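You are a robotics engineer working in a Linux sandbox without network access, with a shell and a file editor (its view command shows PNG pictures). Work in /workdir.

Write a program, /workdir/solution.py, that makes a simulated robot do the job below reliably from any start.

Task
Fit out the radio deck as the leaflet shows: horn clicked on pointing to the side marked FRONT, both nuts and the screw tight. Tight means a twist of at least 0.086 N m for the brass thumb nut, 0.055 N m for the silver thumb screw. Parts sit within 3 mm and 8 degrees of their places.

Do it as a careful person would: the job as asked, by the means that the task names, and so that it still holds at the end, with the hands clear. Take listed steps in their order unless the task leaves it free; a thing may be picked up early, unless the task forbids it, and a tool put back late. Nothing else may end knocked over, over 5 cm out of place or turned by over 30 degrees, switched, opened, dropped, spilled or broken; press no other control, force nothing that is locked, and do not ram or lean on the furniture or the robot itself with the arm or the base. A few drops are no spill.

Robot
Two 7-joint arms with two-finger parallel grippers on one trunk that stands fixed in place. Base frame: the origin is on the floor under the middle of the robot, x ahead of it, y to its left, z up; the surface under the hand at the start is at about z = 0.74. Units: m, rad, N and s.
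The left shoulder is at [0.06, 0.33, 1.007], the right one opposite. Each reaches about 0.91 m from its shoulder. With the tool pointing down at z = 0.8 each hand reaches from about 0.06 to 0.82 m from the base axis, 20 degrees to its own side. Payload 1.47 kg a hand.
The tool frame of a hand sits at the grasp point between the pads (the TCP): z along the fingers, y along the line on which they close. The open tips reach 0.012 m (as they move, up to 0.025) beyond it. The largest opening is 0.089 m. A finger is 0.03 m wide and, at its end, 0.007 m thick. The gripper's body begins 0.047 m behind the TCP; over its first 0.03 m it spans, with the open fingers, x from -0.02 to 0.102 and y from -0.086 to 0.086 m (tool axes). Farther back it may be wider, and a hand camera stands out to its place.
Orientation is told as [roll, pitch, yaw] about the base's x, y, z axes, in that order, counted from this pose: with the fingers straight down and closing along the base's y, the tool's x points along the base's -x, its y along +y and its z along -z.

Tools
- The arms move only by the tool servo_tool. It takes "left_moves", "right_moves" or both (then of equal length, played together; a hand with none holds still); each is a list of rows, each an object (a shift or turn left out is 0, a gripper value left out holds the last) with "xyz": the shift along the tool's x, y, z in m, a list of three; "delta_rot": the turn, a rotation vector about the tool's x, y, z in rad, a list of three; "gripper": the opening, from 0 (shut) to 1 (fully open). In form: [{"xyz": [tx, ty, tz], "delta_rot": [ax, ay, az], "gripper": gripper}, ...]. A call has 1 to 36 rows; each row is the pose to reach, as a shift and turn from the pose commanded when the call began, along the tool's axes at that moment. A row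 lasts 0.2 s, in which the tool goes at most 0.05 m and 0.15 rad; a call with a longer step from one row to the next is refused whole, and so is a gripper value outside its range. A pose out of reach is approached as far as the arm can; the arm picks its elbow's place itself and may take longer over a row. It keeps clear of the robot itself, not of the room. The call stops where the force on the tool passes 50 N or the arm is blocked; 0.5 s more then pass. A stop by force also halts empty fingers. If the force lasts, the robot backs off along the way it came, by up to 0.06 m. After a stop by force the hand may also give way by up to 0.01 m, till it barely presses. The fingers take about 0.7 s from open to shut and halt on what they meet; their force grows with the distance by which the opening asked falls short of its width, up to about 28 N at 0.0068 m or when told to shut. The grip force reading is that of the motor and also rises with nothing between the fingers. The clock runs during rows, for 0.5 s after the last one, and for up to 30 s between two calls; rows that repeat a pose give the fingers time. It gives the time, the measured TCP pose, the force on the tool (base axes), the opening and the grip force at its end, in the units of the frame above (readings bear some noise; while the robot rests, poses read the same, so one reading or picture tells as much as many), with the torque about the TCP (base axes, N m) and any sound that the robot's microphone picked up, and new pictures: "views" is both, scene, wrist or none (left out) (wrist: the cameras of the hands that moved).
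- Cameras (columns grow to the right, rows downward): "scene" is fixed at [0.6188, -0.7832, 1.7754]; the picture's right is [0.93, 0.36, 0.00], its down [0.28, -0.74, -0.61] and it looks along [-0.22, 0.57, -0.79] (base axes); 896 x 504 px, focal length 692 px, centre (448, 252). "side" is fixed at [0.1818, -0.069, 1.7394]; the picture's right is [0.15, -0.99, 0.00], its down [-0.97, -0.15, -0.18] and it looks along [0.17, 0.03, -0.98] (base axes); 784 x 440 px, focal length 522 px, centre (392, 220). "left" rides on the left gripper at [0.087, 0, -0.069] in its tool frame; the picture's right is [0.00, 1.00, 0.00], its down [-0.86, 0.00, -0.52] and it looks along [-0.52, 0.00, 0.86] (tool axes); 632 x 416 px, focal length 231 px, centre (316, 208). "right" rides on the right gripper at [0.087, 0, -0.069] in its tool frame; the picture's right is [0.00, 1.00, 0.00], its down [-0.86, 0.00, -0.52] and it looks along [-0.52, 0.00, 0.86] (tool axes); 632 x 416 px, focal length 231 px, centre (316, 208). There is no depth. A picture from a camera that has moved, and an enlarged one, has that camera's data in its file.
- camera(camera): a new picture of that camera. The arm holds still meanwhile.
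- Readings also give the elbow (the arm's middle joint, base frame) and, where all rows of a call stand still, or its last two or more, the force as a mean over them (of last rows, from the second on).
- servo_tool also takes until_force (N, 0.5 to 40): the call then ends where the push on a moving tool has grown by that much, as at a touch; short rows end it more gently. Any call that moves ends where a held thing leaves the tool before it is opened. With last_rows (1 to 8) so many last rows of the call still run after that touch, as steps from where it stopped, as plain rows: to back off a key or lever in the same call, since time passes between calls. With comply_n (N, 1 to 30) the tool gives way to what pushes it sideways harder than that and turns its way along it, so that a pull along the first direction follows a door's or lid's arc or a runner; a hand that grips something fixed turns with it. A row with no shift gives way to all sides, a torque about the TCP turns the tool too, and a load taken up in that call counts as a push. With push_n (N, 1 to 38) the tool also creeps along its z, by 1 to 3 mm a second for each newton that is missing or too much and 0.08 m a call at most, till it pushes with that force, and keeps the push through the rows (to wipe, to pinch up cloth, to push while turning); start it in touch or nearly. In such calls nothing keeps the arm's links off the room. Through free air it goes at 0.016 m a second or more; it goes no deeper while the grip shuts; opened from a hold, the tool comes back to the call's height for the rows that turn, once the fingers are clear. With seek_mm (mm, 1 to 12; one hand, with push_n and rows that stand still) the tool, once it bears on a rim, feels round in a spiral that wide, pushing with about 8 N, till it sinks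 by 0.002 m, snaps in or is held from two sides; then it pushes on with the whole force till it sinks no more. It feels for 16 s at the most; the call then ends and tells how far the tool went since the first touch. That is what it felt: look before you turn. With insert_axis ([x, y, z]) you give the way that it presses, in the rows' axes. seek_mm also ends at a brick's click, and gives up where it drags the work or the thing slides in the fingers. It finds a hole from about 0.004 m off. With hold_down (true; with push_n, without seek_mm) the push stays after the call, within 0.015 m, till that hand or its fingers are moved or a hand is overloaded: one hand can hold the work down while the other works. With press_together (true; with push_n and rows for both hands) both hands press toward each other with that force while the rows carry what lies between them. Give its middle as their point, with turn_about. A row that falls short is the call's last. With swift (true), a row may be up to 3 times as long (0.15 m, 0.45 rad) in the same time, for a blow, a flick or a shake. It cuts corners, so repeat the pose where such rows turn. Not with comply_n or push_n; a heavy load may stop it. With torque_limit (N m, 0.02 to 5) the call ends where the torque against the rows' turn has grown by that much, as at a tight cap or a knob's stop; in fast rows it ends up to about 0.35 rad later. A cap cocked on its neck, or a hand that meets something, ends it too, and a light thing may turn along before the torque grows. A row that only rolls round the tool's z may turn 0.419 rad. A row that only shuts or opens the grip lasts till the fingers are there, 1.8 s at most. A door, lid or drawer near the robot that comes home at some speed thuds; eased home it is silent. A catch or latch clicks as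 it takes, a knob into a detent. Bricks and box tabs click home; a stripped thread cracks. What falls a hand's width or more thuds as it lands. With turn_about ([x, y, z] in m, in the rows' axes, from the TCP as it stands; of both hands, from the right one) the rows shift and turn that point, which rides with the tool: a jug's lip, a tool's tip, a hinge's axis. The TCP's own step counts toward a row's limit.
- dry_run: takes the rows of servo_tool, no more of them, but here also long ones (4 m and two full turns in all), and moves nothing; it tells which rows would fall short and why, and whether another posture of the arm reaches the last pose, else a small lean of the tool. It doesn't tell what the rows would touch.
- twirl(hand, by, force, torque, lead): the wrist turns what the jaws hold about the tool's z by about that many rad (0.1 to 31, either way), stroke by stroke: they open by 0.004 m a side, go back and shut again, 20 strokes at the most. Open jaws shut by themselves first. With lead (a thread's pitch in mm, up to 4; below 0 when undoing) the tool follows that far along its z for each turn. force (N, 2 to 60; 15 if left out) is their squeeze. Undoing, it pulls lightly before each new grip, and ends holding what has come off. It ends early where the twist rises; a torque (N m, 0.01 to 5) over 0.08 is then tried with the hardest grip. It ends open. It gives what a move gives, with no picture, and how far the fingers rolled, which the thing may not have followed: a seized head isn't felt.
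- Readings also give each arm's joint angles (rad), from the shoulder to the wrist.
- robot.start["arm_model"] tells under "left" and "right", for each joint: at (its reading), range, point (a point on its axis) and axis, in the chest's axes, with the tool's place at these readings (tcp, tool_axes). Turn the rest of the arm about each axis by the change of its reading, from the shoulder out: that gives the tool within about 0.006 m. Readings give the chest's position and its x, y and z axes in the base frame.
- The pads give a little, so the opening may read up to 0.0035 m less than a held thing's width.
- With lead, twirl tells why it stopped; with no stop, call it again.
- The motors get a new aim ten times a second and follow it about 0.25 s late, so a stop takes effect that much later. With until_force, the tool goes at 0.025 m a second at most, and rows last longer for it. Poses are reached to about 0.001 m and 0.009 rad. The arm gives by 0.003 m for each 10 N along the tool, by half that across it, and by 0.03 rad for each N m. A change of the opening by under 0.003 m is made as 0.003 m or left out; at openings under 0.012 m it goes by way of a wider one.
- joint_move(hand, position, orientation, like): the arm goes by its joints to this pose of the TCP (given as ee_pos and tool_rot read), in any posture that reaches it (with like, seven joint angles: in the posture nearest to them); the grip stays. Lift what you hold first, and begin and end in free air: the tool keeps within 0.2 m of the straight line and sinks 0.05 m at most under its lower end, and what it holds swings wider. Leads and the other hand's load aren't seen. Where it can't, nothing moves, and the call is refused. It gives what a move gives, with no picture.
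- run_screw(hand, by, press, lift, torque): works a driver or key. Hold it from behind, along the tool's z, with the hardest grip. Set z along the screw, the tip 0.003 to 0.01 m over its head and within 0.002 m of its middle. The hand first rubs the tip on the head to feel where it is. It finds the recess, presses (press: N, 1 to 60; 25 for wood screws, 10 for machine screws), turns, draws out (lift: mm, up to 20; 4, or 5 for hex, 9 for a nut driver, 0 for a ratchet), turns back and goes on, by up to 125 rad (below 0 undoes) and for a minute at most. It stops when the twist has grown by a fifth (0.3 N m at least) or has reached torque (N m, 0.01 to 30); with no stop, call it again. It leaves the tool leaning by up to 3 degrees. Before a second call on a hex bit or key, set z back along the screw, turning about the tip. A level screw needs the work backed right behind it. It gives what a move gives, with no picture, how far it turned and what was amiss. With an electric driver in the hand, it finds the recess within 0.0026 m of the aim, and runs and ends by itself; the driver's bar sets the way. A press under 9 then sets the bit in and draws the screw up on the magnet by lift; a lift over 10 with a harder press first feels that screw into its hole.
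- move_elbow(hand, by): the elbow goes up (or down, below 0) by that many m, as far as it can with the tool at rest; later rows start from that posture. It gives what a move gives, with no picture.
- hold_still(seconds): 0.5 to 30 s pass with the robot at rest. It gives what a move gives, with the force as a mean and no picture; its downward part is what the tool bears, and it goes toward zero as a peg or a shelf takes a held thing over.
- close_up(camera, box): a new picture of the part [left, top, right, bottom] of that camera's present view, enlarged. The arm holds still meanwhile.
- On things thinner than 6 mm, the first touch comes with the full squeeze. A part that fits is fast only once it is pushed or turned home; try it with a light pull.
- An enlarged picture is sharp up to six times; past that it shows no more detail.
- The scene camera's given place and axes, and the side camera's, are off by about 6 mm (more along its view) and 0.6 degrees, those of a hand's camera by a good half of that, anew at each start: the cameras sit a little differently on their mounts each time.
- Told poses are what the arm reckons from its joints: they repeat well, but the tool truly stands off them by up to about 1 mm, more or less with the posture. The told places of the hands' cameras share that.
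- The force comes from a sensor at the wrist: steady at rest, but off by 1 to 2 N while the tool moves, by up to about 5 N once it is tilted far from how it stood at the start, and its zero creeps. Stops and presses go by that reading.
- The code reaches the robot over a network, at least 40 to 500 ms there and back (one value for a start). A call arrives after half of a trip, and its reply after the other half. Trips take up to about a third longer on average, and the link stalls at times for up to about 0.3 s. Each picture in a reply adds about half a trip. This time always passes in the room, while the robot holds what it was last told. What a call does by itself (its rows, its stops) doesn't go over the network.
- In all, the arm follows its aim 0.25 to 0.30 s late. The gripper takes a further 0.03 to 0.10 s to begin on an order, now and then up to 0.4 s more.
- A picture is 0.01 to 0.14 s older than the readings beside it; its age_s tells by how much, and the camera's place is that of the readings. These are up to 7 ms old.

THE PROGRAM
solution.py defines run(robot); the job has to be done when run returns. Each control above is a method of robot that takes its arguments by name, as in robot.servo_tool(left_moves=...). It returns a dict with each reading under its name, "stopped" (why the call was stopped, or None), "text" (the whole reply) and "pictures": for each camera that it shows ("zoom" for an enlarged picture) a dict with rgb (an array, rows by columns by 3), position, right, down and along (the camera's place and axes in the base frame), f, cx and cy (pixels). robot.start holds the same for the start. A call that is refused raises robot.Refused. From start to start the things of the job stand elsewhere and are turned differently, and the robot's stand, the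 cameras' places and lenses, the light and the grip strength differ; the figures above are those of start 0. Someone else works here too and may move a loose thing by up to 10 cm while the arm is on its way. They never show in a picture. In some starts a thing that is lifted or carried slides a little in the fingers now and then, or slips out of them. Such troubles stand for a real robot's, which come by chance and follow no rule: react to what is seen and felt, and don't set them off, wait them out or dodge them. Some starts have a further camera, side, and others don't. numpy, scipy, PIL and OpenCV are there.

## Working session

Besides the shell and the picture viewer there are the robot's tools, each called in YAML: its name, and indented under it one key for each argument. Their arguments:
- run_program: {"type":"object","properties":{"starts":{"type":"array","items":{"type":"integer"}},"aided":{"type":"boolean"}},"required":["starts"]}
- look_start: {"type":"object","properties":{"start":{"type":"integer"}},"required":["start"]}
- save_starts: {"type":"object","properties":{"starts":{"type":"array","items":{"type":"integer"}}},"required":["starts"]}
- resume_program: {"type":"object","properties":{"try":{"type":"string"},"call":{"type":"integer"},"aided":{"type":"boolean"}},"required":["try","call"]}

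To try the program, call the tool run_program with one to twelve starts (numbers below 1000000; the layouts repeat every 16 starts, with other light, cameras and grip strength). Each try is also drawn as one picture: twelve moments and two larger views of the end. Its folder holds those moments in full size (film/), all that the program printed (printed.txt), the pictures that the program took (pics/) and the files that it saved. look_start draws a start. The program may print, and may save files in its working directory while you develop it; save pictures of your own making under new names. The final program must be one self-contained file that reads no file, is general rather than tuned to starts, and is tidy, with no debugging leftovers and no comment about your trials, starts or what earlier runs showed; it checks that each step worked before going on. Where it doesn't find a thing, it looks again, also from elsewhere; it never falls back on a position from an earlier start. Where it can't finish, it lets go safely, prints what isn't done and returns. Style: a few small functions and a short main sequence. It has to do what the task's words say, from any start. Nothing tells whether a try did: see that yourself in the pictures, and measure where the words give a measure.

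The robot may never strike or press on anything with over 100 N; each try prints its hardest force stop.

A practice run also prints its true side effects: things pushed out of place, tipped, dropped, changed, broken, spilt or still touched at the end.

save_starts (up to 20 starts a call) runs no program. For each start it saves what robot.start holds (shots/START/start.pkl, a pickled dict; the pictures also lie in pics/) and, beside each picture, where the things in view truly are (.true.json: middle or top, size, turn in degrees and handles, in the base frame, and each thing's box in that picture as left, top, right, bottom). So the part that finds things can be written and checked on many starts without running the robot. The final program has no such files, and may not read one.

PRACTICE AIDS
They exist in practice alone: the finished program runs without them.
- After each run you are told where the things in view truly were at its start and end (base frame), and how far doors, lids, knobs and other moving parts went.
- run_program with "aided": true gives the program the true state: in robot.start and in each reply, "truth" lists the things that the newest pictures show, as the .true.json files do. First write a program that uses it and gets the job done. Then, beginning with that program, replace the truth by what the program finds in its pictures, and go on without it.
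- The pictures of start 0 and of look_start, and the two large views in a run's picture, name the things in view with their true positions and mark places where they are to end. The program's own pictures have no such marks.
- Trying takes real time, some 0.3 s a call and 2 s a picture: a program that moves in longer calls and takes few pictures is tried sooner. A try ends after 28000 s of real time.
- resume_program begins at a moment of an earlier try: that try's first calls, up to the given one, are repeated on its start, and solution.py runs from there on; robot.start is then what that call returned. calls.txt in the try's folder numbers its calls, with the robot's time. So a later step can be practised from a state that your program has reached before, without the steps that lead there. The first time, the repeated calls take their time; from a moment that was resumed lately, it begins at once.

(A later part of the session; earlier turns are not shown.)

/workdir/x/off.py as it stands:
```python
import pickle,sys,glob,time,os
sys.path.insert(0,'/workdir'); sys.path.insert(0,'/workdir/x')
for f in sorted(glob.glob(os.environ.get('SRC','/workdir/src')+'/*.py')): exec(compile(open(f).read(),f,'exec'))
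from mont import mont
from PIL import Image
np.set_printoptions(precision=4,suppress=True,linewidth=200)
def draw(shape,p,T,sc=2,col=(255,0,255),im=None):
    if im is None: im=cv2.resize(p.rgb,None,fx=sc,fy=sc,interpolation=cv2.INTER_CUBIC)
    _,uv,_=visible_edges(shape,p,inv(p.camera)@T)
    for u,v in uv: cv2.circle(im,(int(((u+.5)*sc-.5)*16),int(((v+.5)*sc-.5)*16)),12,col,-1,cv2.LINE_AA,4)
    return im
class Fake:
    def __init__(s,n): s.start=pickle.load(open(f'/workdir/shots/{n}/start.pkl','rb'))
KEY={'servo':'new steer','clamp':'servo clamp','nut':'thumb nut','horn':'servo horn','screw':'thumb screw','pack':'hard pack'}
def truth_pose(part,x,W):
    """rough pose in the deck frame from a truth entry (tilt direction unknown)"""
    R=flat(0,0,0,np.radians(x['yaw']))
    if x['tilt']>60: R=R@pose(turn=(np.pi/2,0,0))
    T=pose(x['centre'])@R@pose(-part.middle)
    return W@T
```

run_program:
  starts: [4,7,9,11,13,14]
  aided: true

```text
start 4: the program ran to its end; ended at 1065 s after 652 calls; force stops 0; side effects: none; picture: runs/051_start4/film.png
truly, at the start (base frame, m): new steering servo middle [0.797, -0.071, 0.772], turned 39.0 degrees; blue servo clamp middle [0.755, 0.266, 0.76], turned -90.0 degrees; yellow hard pack middle [0.686, -0.217, 0.762], turned 0.0 degrees; brass thumb nut middle [0.665, 0.32, 0.754], turned -90.0 degrees; brass thumb nut middle [0.673, 0.21, 0.754], turned 0.0 degrees; red servo horn middle [0.761, 0.185, 0.754], turned -90.0 degrees; silver thumb screw middle [0.672, -0.121, 0.756], turned 114.0 degrees; red jerry can middle [0.625, 0.6, 0.774], turned -90.0 degrees; green jerry can middle [0.625, 0.548, 0.774], turned -90.0 degrees; beige tent roll middle [0.612, 0.47, 0.761], turned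 -90.0 degrees; white gas bottle middle [0.71, 0.598, 0.772], turned -90.0 degrees; roof rack middle [0.7, 0.771, 0.785], turned -90.0 degrees; red fire extinguisher middle [0.71, 0.535, 0.774], turned -90.0 degrees; beige parts board middle [0.7, 0.77, 0.749], turned -90.0 degrees; yellow tool chest middle [0.705, 0.465, 0.764], turned -90.0 degrees; blue cool box middle [0.785, 0.58, 0.765], turned -90.0 degrees
truly, at the end (base frame, m): new steering servo middle [0.71, 0.099, 0.788], turned -90.0 degrees; blue servo clamp middle [0.71, 0.099, 0.797], turned -90.0 degrees; yellow hard pack middle [0.71, 0.009, 0.78], turned -90.0 degrees; brass thumb nut middle [0.709, 0.134, 0.808], turned 165.0 degrees; brass thumb nut middle [0.71, 0.064, 0.804], turned 22.0 degrees; red servo horn middle [0.699, 0.109, 0.81], turned -90.0 degrees; silver thumb screw middle [0.703, 0.11, 0.824], turned 155.0 degrees; radio deck middle [0.71, 0.05, 0.778], turned -90.0 degrees; green parts board middle [0.71, 0.05, 0.749], turned -90.0 degrees; radio deck leaflet middle [0.951, 0.083, 0.873], turned -90.0 degrees; beige tent roll middle [0.612, 0.47, 0.761], turned -90.0 degrees; green jerry can middle [0.625, 0.548, 0.774], turned -90.0 degrees; red jerry can middle [0.625, 0.6, 0.774], turned -90.0 degrees
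 | done 7 real 1642

start 7: the program ran to its end; ended at 909 s after 524 calls; force stops 0; side effects: none; picture: runs/051_start7/film.png
truly, at the start (base frame, m): new steering servo middle [0.251, -0.126, 0.762], turned 131.0 degrees; blue servo clamp middle [0.455, 0.116, 0.76], turned -90.0 degrees; yellow hard pack middle [0.393, -0.395, 0.762], turned 150.0 degrees; brass thumb nut middle [0.365, 0.17, 0.754], turned -90.0 degrees; brass thumb nut middle [0.365, 0.115, 0.754], turned -90.0 degrees; red servo horn middle [0.461, 0.035, 0.754], turned -90.0 degrees; silver thumb screw middle [0.345, -0.245, 0.756], turned -169.0 degrees; radio deck leaflet middle [0.639, -0.102, 0.873], turned -90.0 degrees; radio deck middle [0.41, -0.1, 0.778], turned -90.0 degrees; green parts board middle [0.41, -0.1, 0.749], turned -90.0 degrees
truly, at the end (base frame, m): new steering servo middle [0.409, -0.051, 0.788], turned -90.0 degrees; blue servo clamp middle [0.409, -0.051, 0.797], turned -90.0 degrees; yellow hard pack middle [0.41, -0.142, 0.78], turned -90.0 degrees; brass thumb nut middle [0.41, -0.087, 0.808], turned -114.0 degrees; brass thumb nut middle [0.41, -0.017, 0.808], turned 159.0 degrees; red servo horn middle [0.398, -0.042, 0.81], turned -88.0 degrees; silver thumb screw middle [0.407, -0.041, 0.824], turned 146.0 degrees; radio deck middle [0.41, -0.1, 0.778], turned -90.0 degrees; green parts board middle [0.41, -0.1, 0.749], turned -90.0 degrees; radio deck leaflet middle [0.639, -0.102, 0.873], turned -90.0 degrees; red jerry can middle [0.325, 0.45, 0.774], turned -90.0 degrees; green jerry can middle [0.325, 0.398, 0.774], turned -90.0 degrees; white gas bottle middle [0.41, 0.448, 0.772], turned -90.0 degrees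; red fire extinguisher middle [0.41, 0.385, 0.774], turned -90.0 degrees; roof rack middle [0.4, 0.621, 0.785], turned -90.0 degrees; beige parts board middle [0.4, 0.62, 0.749], turned -90.0 degrees
 | done 7 real 1345

start 9: the program ran to its end; ended at 907 s after 588 calls; force stops 0; side effects: none; picture: runs/051_start9/film.png
truly, at the start (base frame, m): new steering servo middle [0.604, 0.06, 0.772], turned 170.0 degrees; blue servo clamp middle [0.755, 0.266, 0.76], turned -90.0 degrees; yellow hard pack middle [0.74, -0.201, 0.762], turned 136.0 degrees; brass thumb nut middle [0.665, 0.32, 0.754], turned -90.0 degrees; brass thumb nut middle [0.646, 0.244, 0.754], turned 170.0 degrees; red servo horn middle [0.761, 0.185, 0.754], turned -90.0 degrees; silver thumb screw middle [0.66, -0.09, 0.761], turned -90.0 degrees; red jerry can middle [0.625, 0.6, 0.774], turned -90.0 degrees; green jerry can middle [0.625, 0.548, 0.774], turned -90.0 degrees; beige tent roll middle [0.612, 0.47, 0.761], turned -90.0 degrees; radio deck middle [0.71, 0.05, 0.778], turned -90.0 degrees
truly, at the end (base frame, m): new steering servo middle [0.71, 0.098, 0.788], turned -90.0 degrees; blue servo clamp middle [0.71, 0.098, 0.797], turned -90.0 degrees; yellow hard pack middle [0.709, 0.008, 0.78], turned -90.0 degrees; brass thumb nut middle [0.71, 0.133, 0.808], turned 168.0 degrees; brass thumb nut middle [0.71, 0.063, 0.808], turned 180.0 degrees; red servo horn middle [0.699, 0.108, 0.81], turned -90.0 degrees; silver thumb screw middle [0.71, 0.108, 0.819], turned -101.0 degrees; radio deck middle [0.71, 0.05, 0.778], turned -90.0 degrees; green parts board middle [0.71, 0.05, 0.749], turned -90.0 degrees; radio deck leaflet middle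 [0.944, 0.044, 0.873], turned -91.0 degrees; beige tent roll middle [0.612, 0.47, 0.761], turned -90.0 degrees; green jerry can middle [0.625, 0.548, 0.774], turned -90.0 degrees; red jerry can middle [0.625, 0.6, 0.774], turned -90.0 degrees
servo: the fingers did not get round it | done 7 real 1320

start 11: the program ran to its end; ended at 1685 s after 785 calls; force stops 0; side effects: none; picture: runs/051_start11/film.png
truly, at the start (base frame, m): new steering servo middle [0.336, -0.257, 0.768], turned -155.0 degrees; blue servo clamp middle [0.505, 0.116, 0.76], turned -90.0 degrees; yellow hard pack middle [0.425, -0.39, 0.762], turned -6.0 degrees; brass thumb nut middle [0.413, 0.179, 0.754], turned 14.0 degrees; brass thumb nut middle [0.433, 0.118, 0.754], turned -18.0 degrees; red servo horn middle [0.508, 0.052, 0.754], turned -81.0 degrees; silver thumb screw middle [0.42, -0.265, 0.756], turned -126.0 degrees; radio deck leaflet middle [0.686, -0.094, 0.873], turned -90.0 degrees; radio deck middle [0.46, -0.1, 0.778], turned -90.0 degrees; green parts board middle [0.46, -0.1, 0.749], turned -90.0 degrees; yellow tool chest middle [0.455, 0.315, 0.764], turned -90.0 degrees; white cool box lid middle [0.535, 0.33, 0.757], turned -90.0 degrees
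truly, at the end (base frame, m): new steering servo middle [0.46, -0.052, 0.788], turned -90.0 degrees; blue servo clamp middle [0.46, -0.051, 0.797], turned -90.0 degrees; yellow hard pack middle [0.459, -0.142, 0.78], turned -90.0 degrees; brass thumb nut middle [0.46, -0.087, 0.808], turned -177.0 degrees; brass thumb nut middle [0.46, -0.017, 0.808], turned 115.0 degrees; red servo horn middle [0.449, -0.042, 0.81], turned -90.0 degrees; silver thumb screw middle [0.46, -0.042, 0.819], turned -79.0 degrees; radio deck middle [0.46, -0.1, 0.778], turned -90.0 degrees; green parts board middle [0.46, -0.1, 0.749], turned -90.0 degrees; radio deck leaflet middle [0.686, -0.094, 0.873], turned -90.0 degrees; red jerry can middle [0.375, 0.45, 0.774], turned -90.0 degrees; green jerry can middle [0.375, 0.398, 0.774], turned -90.0 degrees; white gas bottle middle [0.46, 0.448, 0.772], turned -90.0 degrees; roof rack middle [0.45, 0.621, 0.785], turned -90.0 degrees; red fire extinguisher middle [0.46, 0.385, 0.774], turned -90.0 degrees; beige tent roll middle [0.362, 0.32, 0.761], turned -90.0 degrees
 | done 7 real 2263

start 13: the program ran to its end; ended at 1047 s after 634 calls; force stops 0; side effects: none; picture: runs/051_start13/film.png
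truly, at the start (base frame, m): new steering servo middle [0.302, 0.078, 0.762], turned 98.0 degrees; blue servo clamp middle [0.505, 0.116, 0.76], turned -90.0 degrees; yellow hard pack middle [0.432, -0.347, 0.762], turned -88.0 degrees; brass thumb nut middle [0.402, 0.17, 0.754], turned 1.0 degrees; brass thumb nut middle [0.407, 0.056, 0.754], turned -166.0 degrees; red servo horn middle [0.511, 0.035, 0.754], turned -90.0 degrees; silver thumb screw middle [0.389, -0.176, 0.756], turned 140.0 degrees; radio deck middle [0.46, -0.1, 0.778], turned -90.0 degrees; green parts board middle [0.46, -0.1, 0.749], turned -90.0 degrees; yellow tool chest middle [0.455, 0.315, 0.764], turned -90.0 degrees; beige tent roll middle [0.362, 0.32, 0.761], turned -90.0 degrees; radio deck leaflet middle [0.686, -0.121, 0.873], turned -89.0 degrees; white cool box lid middle [0.535, 0.33, 0.757], turned -90.0 degrees; red fire extinguisher middle [0.46, 0.385, 0.774], turned -90.0 degrees; green jerry can middle [0.375, 0.398, 0.774], turned -90.0 degrees; blue cool box middle [0.535, 0.43, 0.765], turned -90.0 degrees
truly, at the end (base frame, m): new steering servo middle [0.46, -0.052, 0.788], turned -90.0 degrees; blue servo clamp middle [0.46, -0.052, 0.797], turned -90.0 degrees; yellow hard pack middle [0.46, -0.144, 0.787], turned -90.0 degrees; brass thumb nut middle [0.46, -0.087, 0.808], turned -88.0 degrees; brass thumb nut middle [0.46, -0.017, 0.808], turned -138.0 degrees; red servo horn middle [0.449, -0.042, 0.81], turned -89.0 degrees; silver thumb screw middle [0.457, -0.043, 0.824], turned -34.0 degrees; radio deck middle [0.46, -0.1, 0.778], turned -90.0 degrees; green parts board middle [0.46, -0.1, 0.749], turned -90.0 degrees; radio deck leaflet middle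 [0.686, -0.121, 0.873], turned -89.0 degrees; red jerry can middle [0.375, 0.45, 0.774], turned -90.0 degrees; green jerry can middle [0.375, 0.398, 0.774], turned -90.0 degrees; white gas bottle middle [0.46, 0.448, 0.772], turned -90.0 degrees; red fire extinguisher middle [0.46, 0.385, 0.774], turned -90.0 degrees; roof rack middle [0.45, 0.621, 0.785], turned -90.0 degrees; beige tent roll middle [0.362, 0.32, 0.761], turned -90.0 degrees
screw: the fingers did not get round it; screw: the fingers did not get round it; screw: it does not sit in its seat; Stopped the screw could not be fitted | done 6 real 1404

start 14: the program ran to its end; ended at 1765 s after 765 calls; force stops 0; side effects: none; picture: runs/051_start14/film.png
truly, at the start (base frame, m): new steering servo middle [0.249, 0.182, 0.762], turned -173.0 degrees; blue servo clamp middle [0.455, 0.166, 0.76], turned -90.0 degrees; yellow hard pack middle [0.296, -0.106, 0.762], turned 83.0 degrees; brass thumb nut middle [0.377, 0.227, 0.754], turned -63.0 degrees; brass thumb nut middle [0.376, 0.1, 0.754], turned 164.0 degrees; red servo horn middle [0.445, 0.084, 0.754], turned 154.0 degrees; silver thumb screw middle [0.36, -0.211, 0.756], turned 121.0 degrees; yellow tool chest middle [0.405, 0.365, 0.764], turned -90.0 degrees; white cool box lid middle [0.485, 0.38, 0.757], turned -90.0 degrees; red fire extinguisher middle [0.41, 0.435, 0.774], turned -90.0 degrees; beige tent roll middle [0.312, 0.37, 0.761], turned -90.0 degrees; radio deck leaflet middle [0.643, -0.096, 0.873], turned -88.0 degrees; green jerry can middle [0.325, 0.448, 0.774], turned -90.0 degrees; radio deck middle [0.41, -0.05, 0.778], turned -90.0 degrees; blue cool box middle [0.485, 0.48, 0.765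], turned -90.0 degrees; white gas bottle middle [0.41, 0.498, 0.772], turned -90.0 degrees
truly, at the end (base frame, m): new steering servo middle [0.279, 0.032, 0.755], turned 148.0 degrees; blue servo clamp middle [0.406, -0.002, 0.797], turned -88.0 degrees; yellow hard pack middle [0.439, -0.264, 0.762], turned -89.0 degrees; brass thumb nut middle [0.403, -0.051, 0.772], turned 50.0 degrees; brass thumb nut middle [0.405, 0.033, 0.808], turned 157.0 degrees; red servo horn middle [0.445, 0.084, 0.754], turned 154.0 degrees; silver thumb screw middle [0.359, -0.211, 0.756], turned 121.0 degrees; radio deck middle [0.407, -0.05, 0.778], turned -88.0 degrees; green parts board middle [0.41, -0.05, 0.749], turned -90.0 degrees; radio deck leaflet middle [0.643, -0.096, 0.873], turned -88.0 degrees; red jerry can middle [0.325, 0.5, 0.774], turned -90.0 degrees; green jerry can middle [0.325, 0.448, 0.774], turned -90.0 degrees; white gas bottle middle [0.41, 0.498, 0.772], turned -90.0 degrees; red fire extinguisher middle [0.41, 0.435, 0.774], turned -90.0 degrees; beige tent roll middle [0.312, 0.37, 0.761], turned -90.0 degrees; yellow tool chest middle [0.405, 0.365, 0.764], turned -90.0 degrees
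servo: it is nowhere to be seen; servo: it is nowhere to be seen; servo: it is nowhere to be seen; Stopped the servo could not be fitted; first nut: no hand has a clear way to take it; first nut: no hand has a clear way to take it; first nut: no hand has a clear way to take it; Stopped the first nut could not be fitted; pack: it does not go in; pack: it does not go in; pack: it does not go in; Stopped the pack could not be fitted | done 2 real 2544
```

```bash
cd /workdir && for s in 4 7 13; do echo "== $s"; grep -n "" runs/051_start$s/full.txt | awk '/to_screw/{f=1} f' | head -70 | cut -c1-170; done
```

```text
== 4
103:SNAP to_screw call 472
104:SNAP to_screw call 472
105:take right lean0 spot[0. 5.] [481] screw est [163.42 -42.84   6.24] r[55.7 87.1 87.1] | true-est [-1.4 -0.2  0.3] yaw -66 tilt 90 #149
106:    until_force [483] t 802.0 tool [177.2 -36.8  25.5] F [0.6 0.3 0. ] T [-0.04  0.09  0.02] w 0.0227 
107:    until_force [485] t 805.0 part [163.2 -42.8  31.4] F [ 0.5  0.3 -0.2] T [-0.05  0.09  0.02] w 0.0119 
108:ARMED 39 33
109:DROP at [ -3. -80.  45.] call 491
110:screw: it slipped in the fingers
111:take left lean0 spot[0. 7.] [511] screw est [ -5.25 -80.91  -0.26] r[  0.   -0.  150.1] | true-est [-2.4 -7.   0.6] yaw -130 tilt 180 #153
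112:    until_force [513] t 856.9 tool [ -4.8 -81.2  32.4] F [ 0.  -0.7 -0.4] T [ 0.12 -0.01 -0.01] w 0.0227 
113:    until_force [515] t 860.1 part [ -4.7 -81.3  24.9] F [-0.1 -0.9 -0.4] T [ 0.15 -0.02 -0.01] w 0.0101 
114:    until_force [524] t 868.9 part [-54.5  -1.6  64.7] F [ 0.1 -0.6  0.1] T [0.12 0.   0.  ] w 0.0101 stopped in row 7 (left hand): touch
115:    gauge shift [-0.8  0.   0.8]
116:    until_force [538] t 877.2 part [-58.4  -0.4  63.8] F [-0.2 -0.4  0. ] T [ 0.1  -0.02 -0.01] w 0.0101 stopped in row 4 (left hand): touch
117:    push_n,comply_n [539] t 879.8 part [-58.5  -0.1  63.7] F [-0.6 -0.8  5.4] T [ 0.14  0.05 -0.01] w 0.0101 
118:    push_n,seek_mm [541] t 897.7 part [-58.1  -1.2  63.4] F [ 0.6 -1.1  4.4] T [ 0.12  0.01 -0.02] w 0.0101 the left tool went since the first touch: [-0.0011, -0.000
119:    until_force [543] t 899.8 part [-58.8  -0.8  63.4] F [ 0.2 -1.4  1.5] T [ 0.1  -0.02 -0.02] w 0.0101 
120:    until_force [545] t 901.2 part [-58.6  -1.   70.6] F [-0.2 -0.5 -0.5] T [ 0.11 -0.03 -0.02] w 0.0101 
121:    until_force [550] t 905.5 part [-54.7  -1.8  65. ] F [-0.2 -0.4  0. ] T [ 0.11 -0.02 -0.01] w 0.0101 stopped in row 7 (left hand): touch
122:    gauge shift [-1.  -0.   1.1]
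123:    until_force [563] t 912.4 part [-57.8  -0.3  63.1] F [ 0.  -0.6  0.2] T [ 0.12 -0.04 -0.02] w 0.0101 stopped in row 3 (left hand): touch
124:    push_n,comply_n [564] t 915.0 part [-57.9  -0.1  63. ] F [-0.5 -0.9  4.8] T [ 0.13  0.01 -0.01] w 0.0101 
125:screw: it slipped in the fingers
126:    until_force [569] t 936.6 part [-57.7   1.2  63.2] F [ 0.5 -0.5  1.1] T [ 0.12  0.   -0.02] w 0.0066 stopped in row 3 (left hand): touch
127:measure [573] screw est [-57.19  -1.1   61.6 ] r[  0.1   0.2 164.8] | true-est [-1.1 -6.2  3.6] yaw -115 tilt 180 #177
128:SNAP to_pack call 577
129:SNAP to_pack call 577
130:take right lean15 spot[0. 5.] [586] pack est [267.29 -25.36  -0.36] r[-0.   0.  90.2] | true-est [-0.5  1.4  0.6] yaw 90 tilt 0 #179
131:    until_force [588] t 968.1 tool [267.4 -20.   37.4] F [ 0.6  0.9 -0.1] T [-0.14  0.11  0.05] w 0.0567 
132:    until_force [590] t 971.4 part [267.7 -25.7  24.3] F [ 0.6  0.6 -2.4] T [-0.08  0.1   0.04] w 0.0469 
133:ARMED 7 21
134:DROP at [193. -14.  67.] call 594
135:pack: it slipped in the fingers
136:take right lean15 spot[0. 5.] [620] pack est [191.23 -15.31  -0.36] r[-0.  -0.  59.9] | true-est [-0.5  1.3  0.4] yaw 60 tilt 0 #182
137:    until_force [622] t 1034.9 tool [194.  -11.1  36.6] F [0.3 1.  0.2] T [-0.13  0.05  0.05] w 0.0567 
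138:    until_force [624] t 1038.0 part [191.2 -15.1  24.5] F [ 0.2  0.5 -2.3] T [-0.07  0.05  0.02] w 0.0469 
139:    until_force [644] t 1056.9 part [41.2 -0.7 18.5] F [ 1.5 -0.5 -1.6] T [-0.15  0.08 -0.05] w 0.0469 stopped in row 8 (right hand): touch
140:    push_n,comply_n [645] t 1059.6 part [41.2 -0.7 18.4] F [-1.7 -1.5  5.6] T [-0.2  -0.01 -0.04] w 0.0469 
141:measure [651] pack est [41.98 -0.47 16.76] r[-0.2 -0.   0. ] | true-est [-0.2  0.8  0.2] yaw -0 tilt 0 #196
== 7
85:SNAP to_screw call 397
86:SNAP to_screw call 397
87:take right lean15 spot[-12.5   5. ] [405] screw est [147.52 -74.9    6.24] r[  10.4 -122.2 -122.2] | true-est [ 0.1  0.6 -0.7] yaw 10 tilt 90 #111
88:    until_force [407] t 727.6 tool [147.2 -67.   28.3] F [-0.2  0.3 -0.4] T [-0.03 -0.02  0.01] w 0.024 
89:    until_force [409] t 730.7 part [148.1 -74.9  31.3] F [-0.2  0.2 -0.6] T [-0.02 -0.01  0.  ] w 0.0124 
90:ARMED 11 10
91:DROP at [139.  -1.  48.] call 414
92:screw: it slipped in the fingers
93:take right lean35 spot[-9.   3.2] [428] screw est [129.6    1.05   6.24] r[55.8 87.  87. ] | true-est [-0.3 -0.1 -0.6] yaw 115 tilt 90 #115
94:    until_force [430] t 767.5 tool [148.1   9.7  29.4] F [-1.3 -1.4  1.2] T [ 0.08 -0.07 -0.08] w 0.0227 
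95:    until_force [432] t 771.2 part [129.1   1.   30.3] F [-0.8  0.  -1.1] T [ 0.11 -0.06 -0.08] w 0.0119 
96:    until_force [442] t 784.4 part [-54.5   0.9  70.8] F [-3.4  0.   1.3] T [ 0.04 -0.17  0.02] w 0.0119 stopped in row 3 (right hand): touch
97:    gauge shift [-4.6 -0.   5.3]
98:    until_force [452] t 789.8 part [-58.6  -0.6  58.4] F [-3.2 -0.2  0.9] T [ 0.04 -0.16  0.03] w 0.0119 
99:    push_n,comply_n [453] t 792.5 part [-58.4  -0.6  56.5] F [-3.2  0.1  5.4] T [ 0.04 -0.26  0.02] w 0.0119 
100:measure [459] screw est [-58.59  -2.3   61.28] r[ -0.    0.1 179.7] | true-est [-1.  -0.8  2.3] yaw -124 tilt 0 #127
101:SNAP to_pack call 459
102:SNAP to_pack call 459
103:take right lean15 spot[0.  3.2] [465] pack est [294.79 -18.77  -0.36] r[  -0.    -0.  -119.7] | true-est [-0.2  1.2  0.1] yaw -120 tilt 0 #128
104:    until_force [467] t 814.2 tool [297.3 -15.4  38.6] F [-0.3  0.2 -0.4] T [ 0.   -0.03  0.  ] w 0.0559 
105:    until_force [469] t 817.4 part [295.5 -18.8  24.3] F [-0.1  0.1 -2.7] T [ 0.01  0.01 -0.01] w 0.0467 
106:ARMED 11 14
107:DROP at [ 83.  -3. 111.] call 473
108:pack: it slipped in the fingers
109:found [489] pack est [80.28  0.95 27.42] r[-4.7  0.5 -8.7] | true-est [-0.7 -0.8  1.8] yaw -9 tilt 0 #133
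110:take right lean0 spot[0. 7.] [493] pack est [80.42  0.94 29.78] r[-0.  -0.  -8.9] | true-est [-0.7  0.2 -0.6] yaw -9 tilt 0 #134
111:    until_force [495] t 883.6 tool [79.8  1.1 65.4] F [-0.3  0.  -0.1] T [ 0.01 -0.03 -0.01] w 0.0567 
112:    until_force [497] t 886.7 part [80.7  1.  55.1] F [-0.6  0.  -1.9] T [ 0.   -0.08 -0.01] w 0.0467 
113:    until_force [517] t 901.8 part [41.9  0.5 17.7] F [-0.5  0.2 -1.9] T [-0.02 -0.07  0.  ] w 0.0467 stopped in row 8 (right hand): touch
114:    push_n,comply_n [518] t 904.5 part [42.1  0.1 17.3] F [-0.3  1.4  2.1] T [ 0.04 -0.08  0.  ] w 0.0467 
115:measure [524] pack est [42.54 -0.24 16.98] r[ 0.1 -0.4 -0.1] | true-est [-0.1  0.4 -0.4] yaw -0 tilt 0 #148
== 13
79:SNAP to_screw call 361
80:SNAP to_screw call 361
81:take right lean35 spot[-9.   3.2] [365] screw est [ 70.45 -78.9    6.24] r[ 37.5 104.4 104.4] | true-est [-1.3  0.4 -0.4] yaw -40 tilt 90 #104
82:    until_force [367] t 565.2 tool [ 82.8 -64.   28.9] F [-0.8 -0.2  0.3] T [ 0.02  0.01 -0.02] w 0.0221 
83:    until_force [369] t 568.2 part [ 70.5 -78.3  31.1] F [-0.1 -0.1 -0.5] T [ 0.04  0.02 -0.02] w 0.012 
84:ARMED 15 28
85:DROP at [  5. -41.  81.] call 373
86:screw: it slipped in the fingers
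87:found [395] screw est [ 108.31 -132.35    9.1 ] r[ -0. 180.  -0.] | true-est [ 0.  -0.2 -0.3] yaw 109 tilt 180 #109
88:take right lean35 spot[-11.    3.8] [403] screw est [ 107.93 -132.64    9.1 ] r[ 23.5 178.5  -0. ] | true-est [-0.5  0.5 -0.2] yaw 109 tilt 180 #110
89:    until_force [405] t 645.2 tool [ 109.1 -128.4   19.3] F [ 0.9 -0.3  4.5] T [-0.09  0.05  0.01] w 0.0232 
90:screw: the fingers did not get round it
91:take right lean35 spot[-9.   3.2] [416] screw est [ 109.07 -131.62    9.1 ] r[-166.3   68.9   -0. ] | true-est [-1.6 -0.6  0.1] yaw 109 tilt 180 #112
92:    until_force [418] t 672.9 tool [ 104.7 -137.5   19.6] F [-3.7 -0.5  5.2] T [-0.05  0.01  0.06] w 0.0248 stopped in row 9 (right hand): touch
93:screw: the fingers did not get round it
94:take left lean55 spot[12.5  5. ] [436] screw est [ 107.02 -132.04    9.1 ] r[-178.5   23.5    0. ] | true-est [ 0.3 -0.5 -0.3] yaw 109 tilt 180 #114
95:    until_force [438] t 717.0 tool [ 104.3 -141.1   15.6] F [-1.3 -1.5  0.5] T [ 0.1  -0.19  0.27] w 0.0227 
96:    until_force [440] t 720.2 part [ 106.8 -131.7   34. ] F [-0.5 -1.3 -0.3] T [ 0.09 -0.11  0.21] w 0.012 
97:    until_force [447] t 732.0 part [116.4  70.4  19.6] F [-0.8 -1.3  0. ] T [ 0.12 -0.11  0.11] w 0.012 stopped in row 6 (left hand): touch
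98:found [464] screw est [144.37  71.06  19.04] r[  0. 180.  -0.] | true-est [-1.1 -1.4 -0.9] yaw -145 tilt 180 #119
99:take right lean55 spot[12.5  5. ] [470] screw est [144.28  70.14  19.04] r[-127.3 -127.3   -0. ] | true-est [-1.  -0.5 -0.9] yaw -145 tilt 180 #120
100:    until_force [472] t 789.0 tool [153.2  70.2  26. ] F [-0.3 -0.2  2. ] T [0.11 0.03 0.02] w 0.0232 
101:    until_force [474] t 792.2 part [144.   69.9  43.2] F [-0.1  0.1 -0.9] T [ 0.09 -0.01 -0.03] w 0.012 
102:    until_force [483] t 806.0 part [117.9  70.1  19.7] F [ 0.  -0.1 -0.1] T [-0.03 -0.04  0.02] w 0.012 stopped in row 6 (right hand): touch
103:found [497] screw est [142.81  71.37  19.04] r[  -0. -180.   -0.] | true-est [-0.5 -1.7 -0.9] yaw -148 tilt 180 #125
104:take right lean55 spot[12.5  5. ] [504] screw est [142.98  70.34  19.04] r[127.3 127.3  -0. ] | true-est [-0.7 -0.7 -0.9] yaw -148 tilt 180 #126
105:    until_force [506] t 854.3 tool [151.9  69.9  26.3] F [-0.3 -1.6  1.4] T [ 0.09  0.   -0.01] w 0.0227 
106:    until_force [508] t 857.8 part [142.1  69.8  42.8] F [-0.1 -0.1 -0.9] T [ 0.11 -0.02 -0.02] w 0.012 
107:    until_force [516] t 870.3 part [116.7  70.4  19.9] F [ 0.1 -0.2 -0.3] T [-0.01 -0.01  0.02] w 0.012 stopped in row 5 (right hand): touch
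108:found [530] screw est [141.5   71.82  19.04] r[ -0. 180.   0.] | true-est [-1.2 -1.2 -0.9] yaw -144 tilt 180 #131
109:take right lean55 spot[12.5  5. ] [537] screw est [141.41  70.55  19.04] r[-127.3 -127.3    0. ] | true-est [-1.1  0.1 -0.9] yaw -144 tilt 180 #132
110:    until_force [539] t 918.2 tool [151.2  70.   26.2] F [-0.5 -2.   2.4] T [0.1  0.07 0.04] w 0.0227 
111:    until_force [541] t 921.2 part [140.1  69.8  43.7] F [ 0.1  0.2 -1.1] T [0.11 0.   0.01] w 0.012 
112:    until_force [550] t 934.6 part [117.9  69.3  19.5] F [ 0.2 -0.1 -0.2] T [-0.02  0.02  0.  ] w 0.012 stopped in row 6 (right hand): touch
113:take right lean35 spot[-9.   3.2] [562] screw est [116.14  69.95   6.24] r[69.6 68.8 68.8] | true-est [-0.5 -0.2 -0.7] yaw -91 tilt 90 #136
114:    until_force [564] t 957.0 tool [136.   69.4  29.4] F [ 0.1 -0.1 -0.7] T [0.06 0.   0.02] w 0.0221 
115:    until_force [566] t 960.4 part [116.   69.5  31.3] F [ 0.  -0.1 -0.9] T [ 0.09 -0.01  0.01] w 0.012 
116:    until_force [575] t 972.3 part [-53.7  -0.4  70.4] F [ 0.1  0.1 -0.2] T [ 0.01 -0.11  0.01] w 0.012 stopped in row 3 (right hand): touch
117:    gauge shift [-4.3  0.   5. ]
118:    until_force [582] t 976.2 part [-57.2  -0.2  59. ] F [ 0.  0. -1.] T [ 0.01 -0.13  0.  ] w 0.012 
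119:    push_n,comply_n [583] t 978.8 part [-57.8   0.5  57. ] F [-0.5 -1.1  5.3] T [-0.02 -0.28 -0.01] w 0.012 
120:measure [589] screw est [-57.55  -1.8   61.83] r[   0.    -0.1 -179.9] | true-est [-0.7 -1.3  1.7] yaw 56 tilt 0 #146
121:measure [597] screw est [-57.65  -2.31  64.64] r[  -0.3    0.2 -179.9] | true-est [-0.3 -0.8 -1. ] yaw 56 tilt 0 #148
122:measure [603] screw est [-57.3   -1.84  65.  ] r[  -0.1    0.5 -179.9] | true-est [-0.5 -1.3 -1.3] yaw 56 tilt 0 #150
123:screw: it does not sit in its seat
124:Stopped the screw could not be fitted
125:SNAP to_pack call 610
126:SNAP to_pack call 610
127:take right lean0 spot[0.  3.2] [614] pack est [247.71 -27.12  -0.36] r[-0.  -0.   1.6] | true-est [-1.4 -0.9  0. ] yaw 2 tilt 0 #152
128:    until_force [616] t 1022.0 tool [248.6 -27.5  39.5] F [-0.1  0.  -0.7] T [ 0.01 -0.04  0.01] w 0.0573 
129:    until_force [618] t 1025.6 part [246.9 -27.5  24.2] F [-0.5 -0.2 -3.1] T [ 0.02 -0.07  0.02] w 0.0467 
130:ARMED 14 12
131:DROP at [49. -0. 78.] call 623
132:pack: it slipped in the fingers
133:measure [630] pack est [42.15  1.4  18.99] r[ 0.2 -8.1 -0.4] | true-est [ 2.7 -1.5  5.2] yaw 0 tilt 7 #155
```

```bash
cd /workdir && cat x/m.py; cat x/devlog.py x/full.py | head -120
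```

```text
"""m.py runs(comma) selection(tags or indices, comma) cols width [nofit]"""
exec(open('/workdir/x/off.py').read())
SH={p.name:p.shape for p in make_parts()}; SH['deck']=DECK; SH['finger']=FINGER
def load(run,want=None):
    f=(glob.glob(f'/workdir/runs/{run}/log.pkl')+glob.glob(f'/workdir/runs/{run}*/log.pkl'))[0]; L=pickle.load(open(f,'rb')); P=[]
    for i,d in enumerate(L):
        if want and not want(i,d): continue
        d['rgb']=cv2.imread(f[:-7]+d['rgb']) if isinstance(d['rgb'],str) else cv2.imdecode(d['rgb'],1); p=Picture(d,d['base']); p.camera=p.told@d['fix']; p.d=d; p.tag=d['tag']; p.ix=i
        p.screens=[(FINGER,d['tool']@T,.8*MM) for T in finger_poses(d['grip_width'])]; P.append(p)
    return P
if __name__=='__main__' and sys.argv[0].endswith('m.py'):
    ims=[];lab=[]
    for run in sys.argv[1].split(','):
        sel=sys.argv[2].split(',')
        if ':' in run: run,sel=run.split(':')[0],run.split(':')[1:]
        if sel[0]=='list':
            lo,hi=map(int,(sel[1:]+['0','9999'])[:2]) if len(sel)!=2 else (int(sel[1]),9999)
            load(run,lambda i,d:print(f"{i}:{d['tag']}@{d['call']}",end=' ') if lo<=d['call']<=hi else None); print(); sys.exit()
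        for a in list(sel):
            if '-' in a: lo,hi=a.split('-'); sel+=[str(k) for k in range(int(lo),int(hi)+1)]
        for p in load(run,lambda i,d:d['tag'] in sel or str(i) in sel):
            if p.tag in sel or str(p.ix) in sel:
                im=cv2.resize(p.rgb,None,fx=2,fy=2,interpolation=cv2.INTER_CUBIC); best={}
                for n,T,s in p.d['fits']:
                    if n not in best or s>=best[n][1]-.02: best[n]=(T,s)
                if len(sys.argv)<=5:
                    for n,(T,s) in best.items():
                        if n in SH and n!='finger': draw(SH[n],p,p.camera@T,im=im,col=(255,0,255) if n!='deck' else (0,255,255))
                ims.append(Image.fromarray(im)); lab.append(f"{run} {p.ix} {p.tag} c{p.d['call']} "+' '.join(f'{n}:{s:.2f}' for n,(T,s) in best.items()))
    mont(ims,'/workdir/v/a.png',int(sys.argv[3]),int(sys.argv[4]),labels=lab)

import os as _os, pickle as _pk, sys as _sys, time as _time
np.set_printoptions(precision=4,suppress=True,linewidth=200)
LOG=[]
_pi=Picture.__init__
def _pinit(self,data,frame=np.eye(4)): _pi(self,data,frame); self.data=data
Picture.__init__=_pinit
_hp=Hand.picture
def _hpic(self,point=None,radius=None,tag=None):
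    p=_hp(self,point,radius)
    d=dict(p.data); _os.makedirs('lp',exist_ok=True); d['rgb']=f'lp/{len(LOG)}.png'; cv2.imwrite(d['rgb'],p.rgb)
    d.update(tag=tag or _sys._getframe(1).f_code.co_name,hand=self.side,grip_width=self.width,joints=self.read('joint angles'),fix=self.fix.copy(),mount=self.mount.copy(),base=self.base.copy(),tool=self.tool.copy(),truth=getattr(self.robot,'truth',None),call=self.robot.n,fits=[],
             parts=[(q.name,q.pose,q.seated) for q in JOB[0].parts] if JOB else None)
    p.ix=len(LOG); LOG.append(d); return p
Hand.picture=_hpic
JOB=[]
_ji=Job.__init__
def _jinit(self,robot):
    _ji(self,robot if isinstance(robot,Spy) else Spy(robot)); JOB.append(self)
Job.__init__=_jinit
def shape_name(shape):
    for q in JOB[0].parts:
        if q.shape is shape: return q.name
    return 'deck' if shape is DECK else 'finger' if shape is FINGER else '?'
_fe=fit_edges
def fit_edges(views,seen_at,spread,slides,**kw):
    x,share=_fe(views,seen_at,spread,slides,**kw)
    for (shape,p),T in zip(views,seen_at(x)):
        if hasattr(p,'ix'): LOG[p.ix]['fits'].append((shape_name(shape),T,share.mean()))
    return x,share
class Spy:
    def __init__(s,r): s._r=r; s.start=r.start; s.Refused=r.Refused; s.truth=r.start.get('truth'); s.n=0; s.t=0
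    def __getattr__(s,k):
        f=getattr(s._r,k)
        def g(**kw):
            r=f(**kw); s.n+=1; s.t=r.get('time',s.t)
            if 'truth' in r: s.truth=r['truth']
            if 'heard' in r.get('text',''): print(f'   [{s.n}]',[l for l in r['text'].split('\n') if 'heard' in l])
            if (r.get('stopped') and 'as much as was asked' not in r['stopped'] and 'it sank' not in r['stopped'] and 'torque grew' not in r['stopped'] and k!='twirl'): print(f'   [{s.n} t{s.t}] {k} stopped={r.get("stopped")}')
            return r
        return g
def dump():
    _pk.dump(LOG,open('log.pkl','wb'))
def snap(name):
    j=JOB[0]
    _pk.dump(dict(n=j.hands[0].robot.n,hands=[{k:v for k,v in h.__dict__.items() if k not in('robot','reply')} for h in j.hands],parts=[(q.pose,q.seated,dict(held=q.held,grasp=q.grasp,seat=q.seat)) for q in j.parts]),open(f'snap_{name}.pkl','wb'))
    print('SNAP',name,'call',j.hands[0].robot.n)
def state(h,t=''):
    print(t,f'[{h.robot.n}] t',h.reply['time'],'p',(h.tool[:3,3]*1e3).round(1),'F',h.read('force'),'T',h.read('ft_torque'),'w',h.width,h.read('grip_force'),'q',h.read('joint angles').round(2),'roll',round(h.present_roll(),2),h.reply['stopped'] or '')
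def truths(h,key):
    th=h.robot.truth; th=th if isinstance(th,list) else th['things']
    return [t for t in th if key in t['name']]
KEY={'servo':'new steer','clamp':'servo clamp','nut':'thumb nut','horn':'servo horn','screw':'thumb screw','pack':'hard pack'}
def restore(robot,path):
    s=_pk.load(open('/workdir/runs/'+path,'rb')); job=Job.__new__(Job); spy=Spy(robot); spy.n=s['n']; job.hands=[]; job.parts=make_parts(); JOB.append(job)
    for d in s['hands']:
        h=Hand.__new__(Hand); h.drift=np.zeros(3); h.gripped=0; h.__dict__.update(d); h.robot=spy; h.reply=robot.start; job.hands.append(h)
    for q,v in zip(job.parts,s['parts']):
        q.pose,q.seated=v[:2]
        if len(v)>2: q.__dict__.update(v[2])
    job.looks=[0,1]; job.hand=min(job.hands,key=lambda h:h.parked)
    return job
def show(T): return f"{(T[:3,3]*1e3).round(2)} r{np.degrees(turn_of(T)).round(1)}"
def tell(h,part,t=''):
    th=truths(h,KEY[part.name.split()[-1]]); o=f'{t} [{h.robot.n}] {part.name} est '+(show(part.pose) if part.pose is not None else 'None')
    if th and part.pose is not None:
        x=min(th,key=lambda x:norm(apply(h.base,x['centre'])-part.place)); o+=f" | true-est {((apply(h.base,x['centre'])-part.place)*1e3).round(1)} yaw {wrap(np.radians(x['yaw'])+yaw_of(h.base))*57.3:.0f} tilt {x['tilt']}"
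    print(o+f' #{len(LOG)-1}')


def short(h): return ' | '.join(l for l in h.reply['text'].split('\n') if not l.startswith(('left','right','chest','time'))).replace("the force on the tool changed by as much as was asked; the commanded pose now lies on the row's line, as far along as the tool got",'touch').replace('; the commanded pose is now the measured one','')
def brief(h,t=''):
    q=[q for q in JOB[0].parts if q.held is not None]; T=h.read_pose()
    print(t,f'[{h.robot.n}] t',h.reply['time'],('part' if q else 'tool'),((T@q[0].held if q else T)[:3,3]*1e3).round(1),'F',h.read('force'),'T',h.read('ft_torque'),'w',h.width,short(h)[:200])
_fo=Hand.follow
def _follow(self,poses,opening=None,**o):
    r=_fo(self,poses,opening,**o)
    if o and VERBOSE and ('torque_limit' not in o or not r or abs(self.read('ft_torque')[2])>.07): brief(self,'    '+','.join(k for k in o if k!='insert_axis'))
    return r
Hand.follow=_follow
_ca=Hand.call
def _call(self,control,**a):
    r=_ca(self,control,**a)
    if control!='move_elbow' and VERBOSE: brief(self,'    '+control)
    return r
Hand.call=_call
VERBOSE=1

_ms=measure
def measure(job,hand,part,level):
    r=_ms(job,hand,part,level); old=part.pose; part.pose=r; tell(hand,part,'measure'); part.pose=old; return r
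_tk=take
def take(hand,part,grasp):
    tell(hand,part,f'take {hand.side} lean{np.degrees(angle((part.pose@part.grasps[grasp])[:3,2],-UP)):.0f} spot{PAD_SPOTS[grasp%len(PAD_SPOTS)]*1e3}'); _tk(hand,part,grasp)
_run=run; _fit=fit
def fit(job,part,*a):
    snap('to_'+part.name.split()[0]); _fit(job,part,*a)
_sr=search
def search(job,parts,near):
    _sr(job,parts,near)
    for q in parts: tell(job.hand,q,'found')
def run(robot):
    import io,traceback
    t0=_time.time(); out=_sys.stdout; _sys.stdout=open('full.txt','w',buffering=1)
    try: _run(robot)
    except Exception: traceback.print_exc(file=_sys.stdout)
    finally:
        _sys.stdout.close(); _sys.stdout=out; dump()
        L=open('full.txt').read().split('\n'); names=tuple(q.name+':' for q in JOB[0].parts)+('Stopped','Traceback')
        print('; '.join(l[:90] for l in L if l.startswith(names))[:700],'| done',sum(q.done for q in JOB[0].parts),'real %.0f'%(_time.time()-t0))
_gg=gauge
def gauge(hand,part):
    a=part.held; _gg(hand,part); print('    gauge shift',((part.held-a)[:3,3]*1e3).round(1))
```

```bash
cd /workdir && python - <<'E'
import glob,re,numpy as np,collections
R=collections.defaultdict(list)
for f in sorted(glob.glob('runs/0[3-5]*/full.txt')):
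    for l in open(f):
        m=re.match(r'measure \[(\d+)\] (.*) est \[(.*?)\] r\[(.*?)\](?: \| true-est \[(.*?)\] yaw (\S+) tilt (\d+))?',l)
        if m:
            r=np.array(m[4].split(),float); p=np.array(m[3].split(),float)
            from scipy.spatial.transform import Rotation
            M=Rotation.from_rotvec(np.radians(r)).as_matrix(); t=np.degrees(np.arccos(min(1,M[2,2])))
            R[m[2].split()[-1]].append((t,f.split('/')[1],m[1],p,m[5],m[7]))
for k,v in R.items():
    v.sort(key=lambda x:-x[0]); print(k,len(v),'pct',np.percentile([x[0] for x in v],[50,90,97]).round(1))
    for x in v[:9]: print('   %.1f'%x[0],*x[1:])
E
grep -h "gauge shift" runs/0[45]*/full.txt | sort | uniq -c | sort -k1nr | head -70 | awk '{printf "%s %s %s %s %s %s| ",$1,$4,$5,$6,$7,$8}'
```

```text
servo 171 pct [0.4 0.9 1. ]
   2.1 051_start13 271 [-47.75  -1.54  16.05] -1.6  0.6 -0.5 0
   1.0 041_start7 135 [-48.17   0.2   16.32] -0.3 -0.7 -1.3 0
   1.0 034_start4 140 [-47.93   0.07  15.96]  0.1 -1.  -0.1 0
   1.0 041_start9 112 [-47.8   -0.21  16.15] -0.8 -0.4 -1.3 0
   1.0 051_start11 479 [-47.45  -0.5   15.57] -1.3  0.3 -0.7 0
   1.0 041_start9 110 [-47.56  -0.14  16.34] -1.  -0.3 -1.3 0
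   1.0 045_start57 447 [-47.62   0.23  16.78] -2.   0.1 -0.5 0
   1.0 037_start7 141 [-4.846e+01 -2.000e-02  1.655e+01] -0.1 -0.4 -1.5 0
   0.9 040_start3 107 [-47.64  -0.19  16.21] -1.9 -0.7 -1.3 0
clamp 71 pct [0.5 0.8 0.9]
   0.9 046_start8 245 [-48.29   0.31  45.23] -0.1  0.4 -1.  180
   0.9 043_start48 287 [-48.31  -0.33  44.93]  0.6  0.4 -1.1 0
   0.9 045_start59 161 [-47.86   0.06  45.  ] -0.6  0.7 -0.9 0
   0.8 045_start60 167 [-47.25   0.75  45.09] -0.6 -0.8 -1.8 0
   0.8 034_start23 165 [-47.92   0.62  45.17] -0.5  0.5 -1.7 0
   0.8 037_start7 172 [-48.25   0.42  44.89] -1.1 -0.7 -1.5 0
   0.8 046_start5 331 [-47.68  -0.33  44.7 ] -0.4 -0.6 -1.3 0
   0.8 037_start34 191 [-47.    -0.26  45.07]  1.1  0.3 -0.9 0
   0.7 051_start4 229 [-47.66   0.38  45.  ]  0.  -1.3 -0.4 0
nut 268 pct [0.2 0.4 0.4]
   0.5 045_start53 289 [-12.96   0.61  49.88]  0.9 -1.6 -0.8 0
   0.5 034_start19 269 [-83.16  -0.12  53.48] -1.1  0.7 -0.7 0
   0.5 037_start28 475 [-83.56  -0.23  49.87] -0.6  1.2 -0.8 0
   0.5 034_start12 486 [-83.22  -0.2   49.34]  1.   0.9 -0.4 0
   0.5 034_start24 488 [-83.62  -0.26  49.91]  1.8  0.6 -1.4 0
   0.5 043_start38 463 [-83.22  -0.23  49.21] -0.8 -1.5 -0.8 0
   0.5 037_start33 460 [-83.85   0.14  50.22] -0.5  0.8 -1.6 0
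   0.4 043_start42 468 [-83.18   0.25  49.32] -0.2 -0.  -0.4 0
   0.4 037_start32 360 [-8.315e+01  4.000e-02  5.354e+01] -0.5  0.9 -0.7 0
horn 311 pct [0.8 8.3 8.7]
   9.4 037_start29 518 [-58.13  -0.06  57.57] 0.9 0.4 1.2 6
   9.3 038_start4 204 [-58.68   0.35  58.41]  0.8 -1.5  1.  6
   9.3 040_start7 533 [-57.35  -0.13  58.07] -1.1  0.8  0.1 6
   9.2 037_start27 601 [-57.92   0.76  57.6 ]  1.5 -0.4  0.2 6
   9.1 040_start13 329 [-57.42  -0.25  57.49] -2.   0.   0.7 6
   8.8 040_start4 424 [-57.43   0.12  57.79] -0.1 -1.6  1.4 6
   8.8 034_start24 523 [-57.85   0.8   58.08]  1.4 -0.6 -0.6 6
   8.7 037_start33 523 [-58.7    0.77  57.64]  0.6 -1.2  0.4 6
   8.7 037_start36 494 [-58.13   0.39  56.92] -0.6  0.1  1.  6
screw 132 pct [0.2 0.3 0.3]
   0.7 037_start33 568 [-58.11   1.4   62.14] -1.9  2.1  1.4 3
   0.3 034_start14 693 [-57.84   0.8   57.95] -0.2 -1.9 -1.4 0
   0.3 051_start13 603 [-57.3   -1.84  65.  ] -0.5 -1.3 -1.3 0
   0.3 045_start53 703 [-58.03   0.19  59.74] -0.   0.5  0.2 0
   0.3 037_start35 678 [-58.1    0.69  57.88]  1.6 -1.3 -0.6 0
   0.3 037_start32 662 [-57.81   0.39  57.02] -0.1  0.4  0.2 0
   0.3 030_start26 609 [-5.754e+01 -3.000e-02  5.707e+01]  0.7  0.9 -1.3 0
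   0.3 045_start51 664 [-57.43   0.13  57.51]  0.5  0.7 -0.7 0
   0.3 030_start22 630 [-57.89   0.73  57.47]  1.1 -0.4 -0.1 0
pack 63 pct [0.6 1.2 1.5]
   8.1 051_start13 630 [42.15  1.4  18.99]  2.7 -1.5  5.2 7
   1.8 045_start57 636 [42.52 -0.12 16.65] -0.5 -0.4  1.2 0
   1.5 043_start40 659 [42.11 -0.28 15.78]  1.6 -0.6  1.6 0
   1.4 043_start41 674 [43.2   0.24 16.3 ] 0.1 0.3 0.  0
   1.2 037_start35 719 [43.12  0.12 15.43]  2.3 -1.9  0.7 0
   1.2 037_start27 750 [42.68  0.94 15.74]  2.1 -1.6  1.  0
   1.2 034_start25 647 [43.19  1.17 16.4 ] -0.5 -0.7  0.7 0
   1.1 037_start29 670 [43.62  0.71 15.64] -1.4 -1.4  0.6 0
   1.1 046_start5 689 [42.29 -1.26 16.  ]  0.  -0.2  0.6 0
2 [ 0.1 0. -0.1] | 1 [ 0.4 0. -0.5] | 1 [-0.5 -0. 0.6]  | 1 [-0.8 0. 0.8]  | 1 [-1. -0. 1.1]  | 1 [-4.3 0. 5. ] | 1 [-4.6 -0. 5.3]  | 
```

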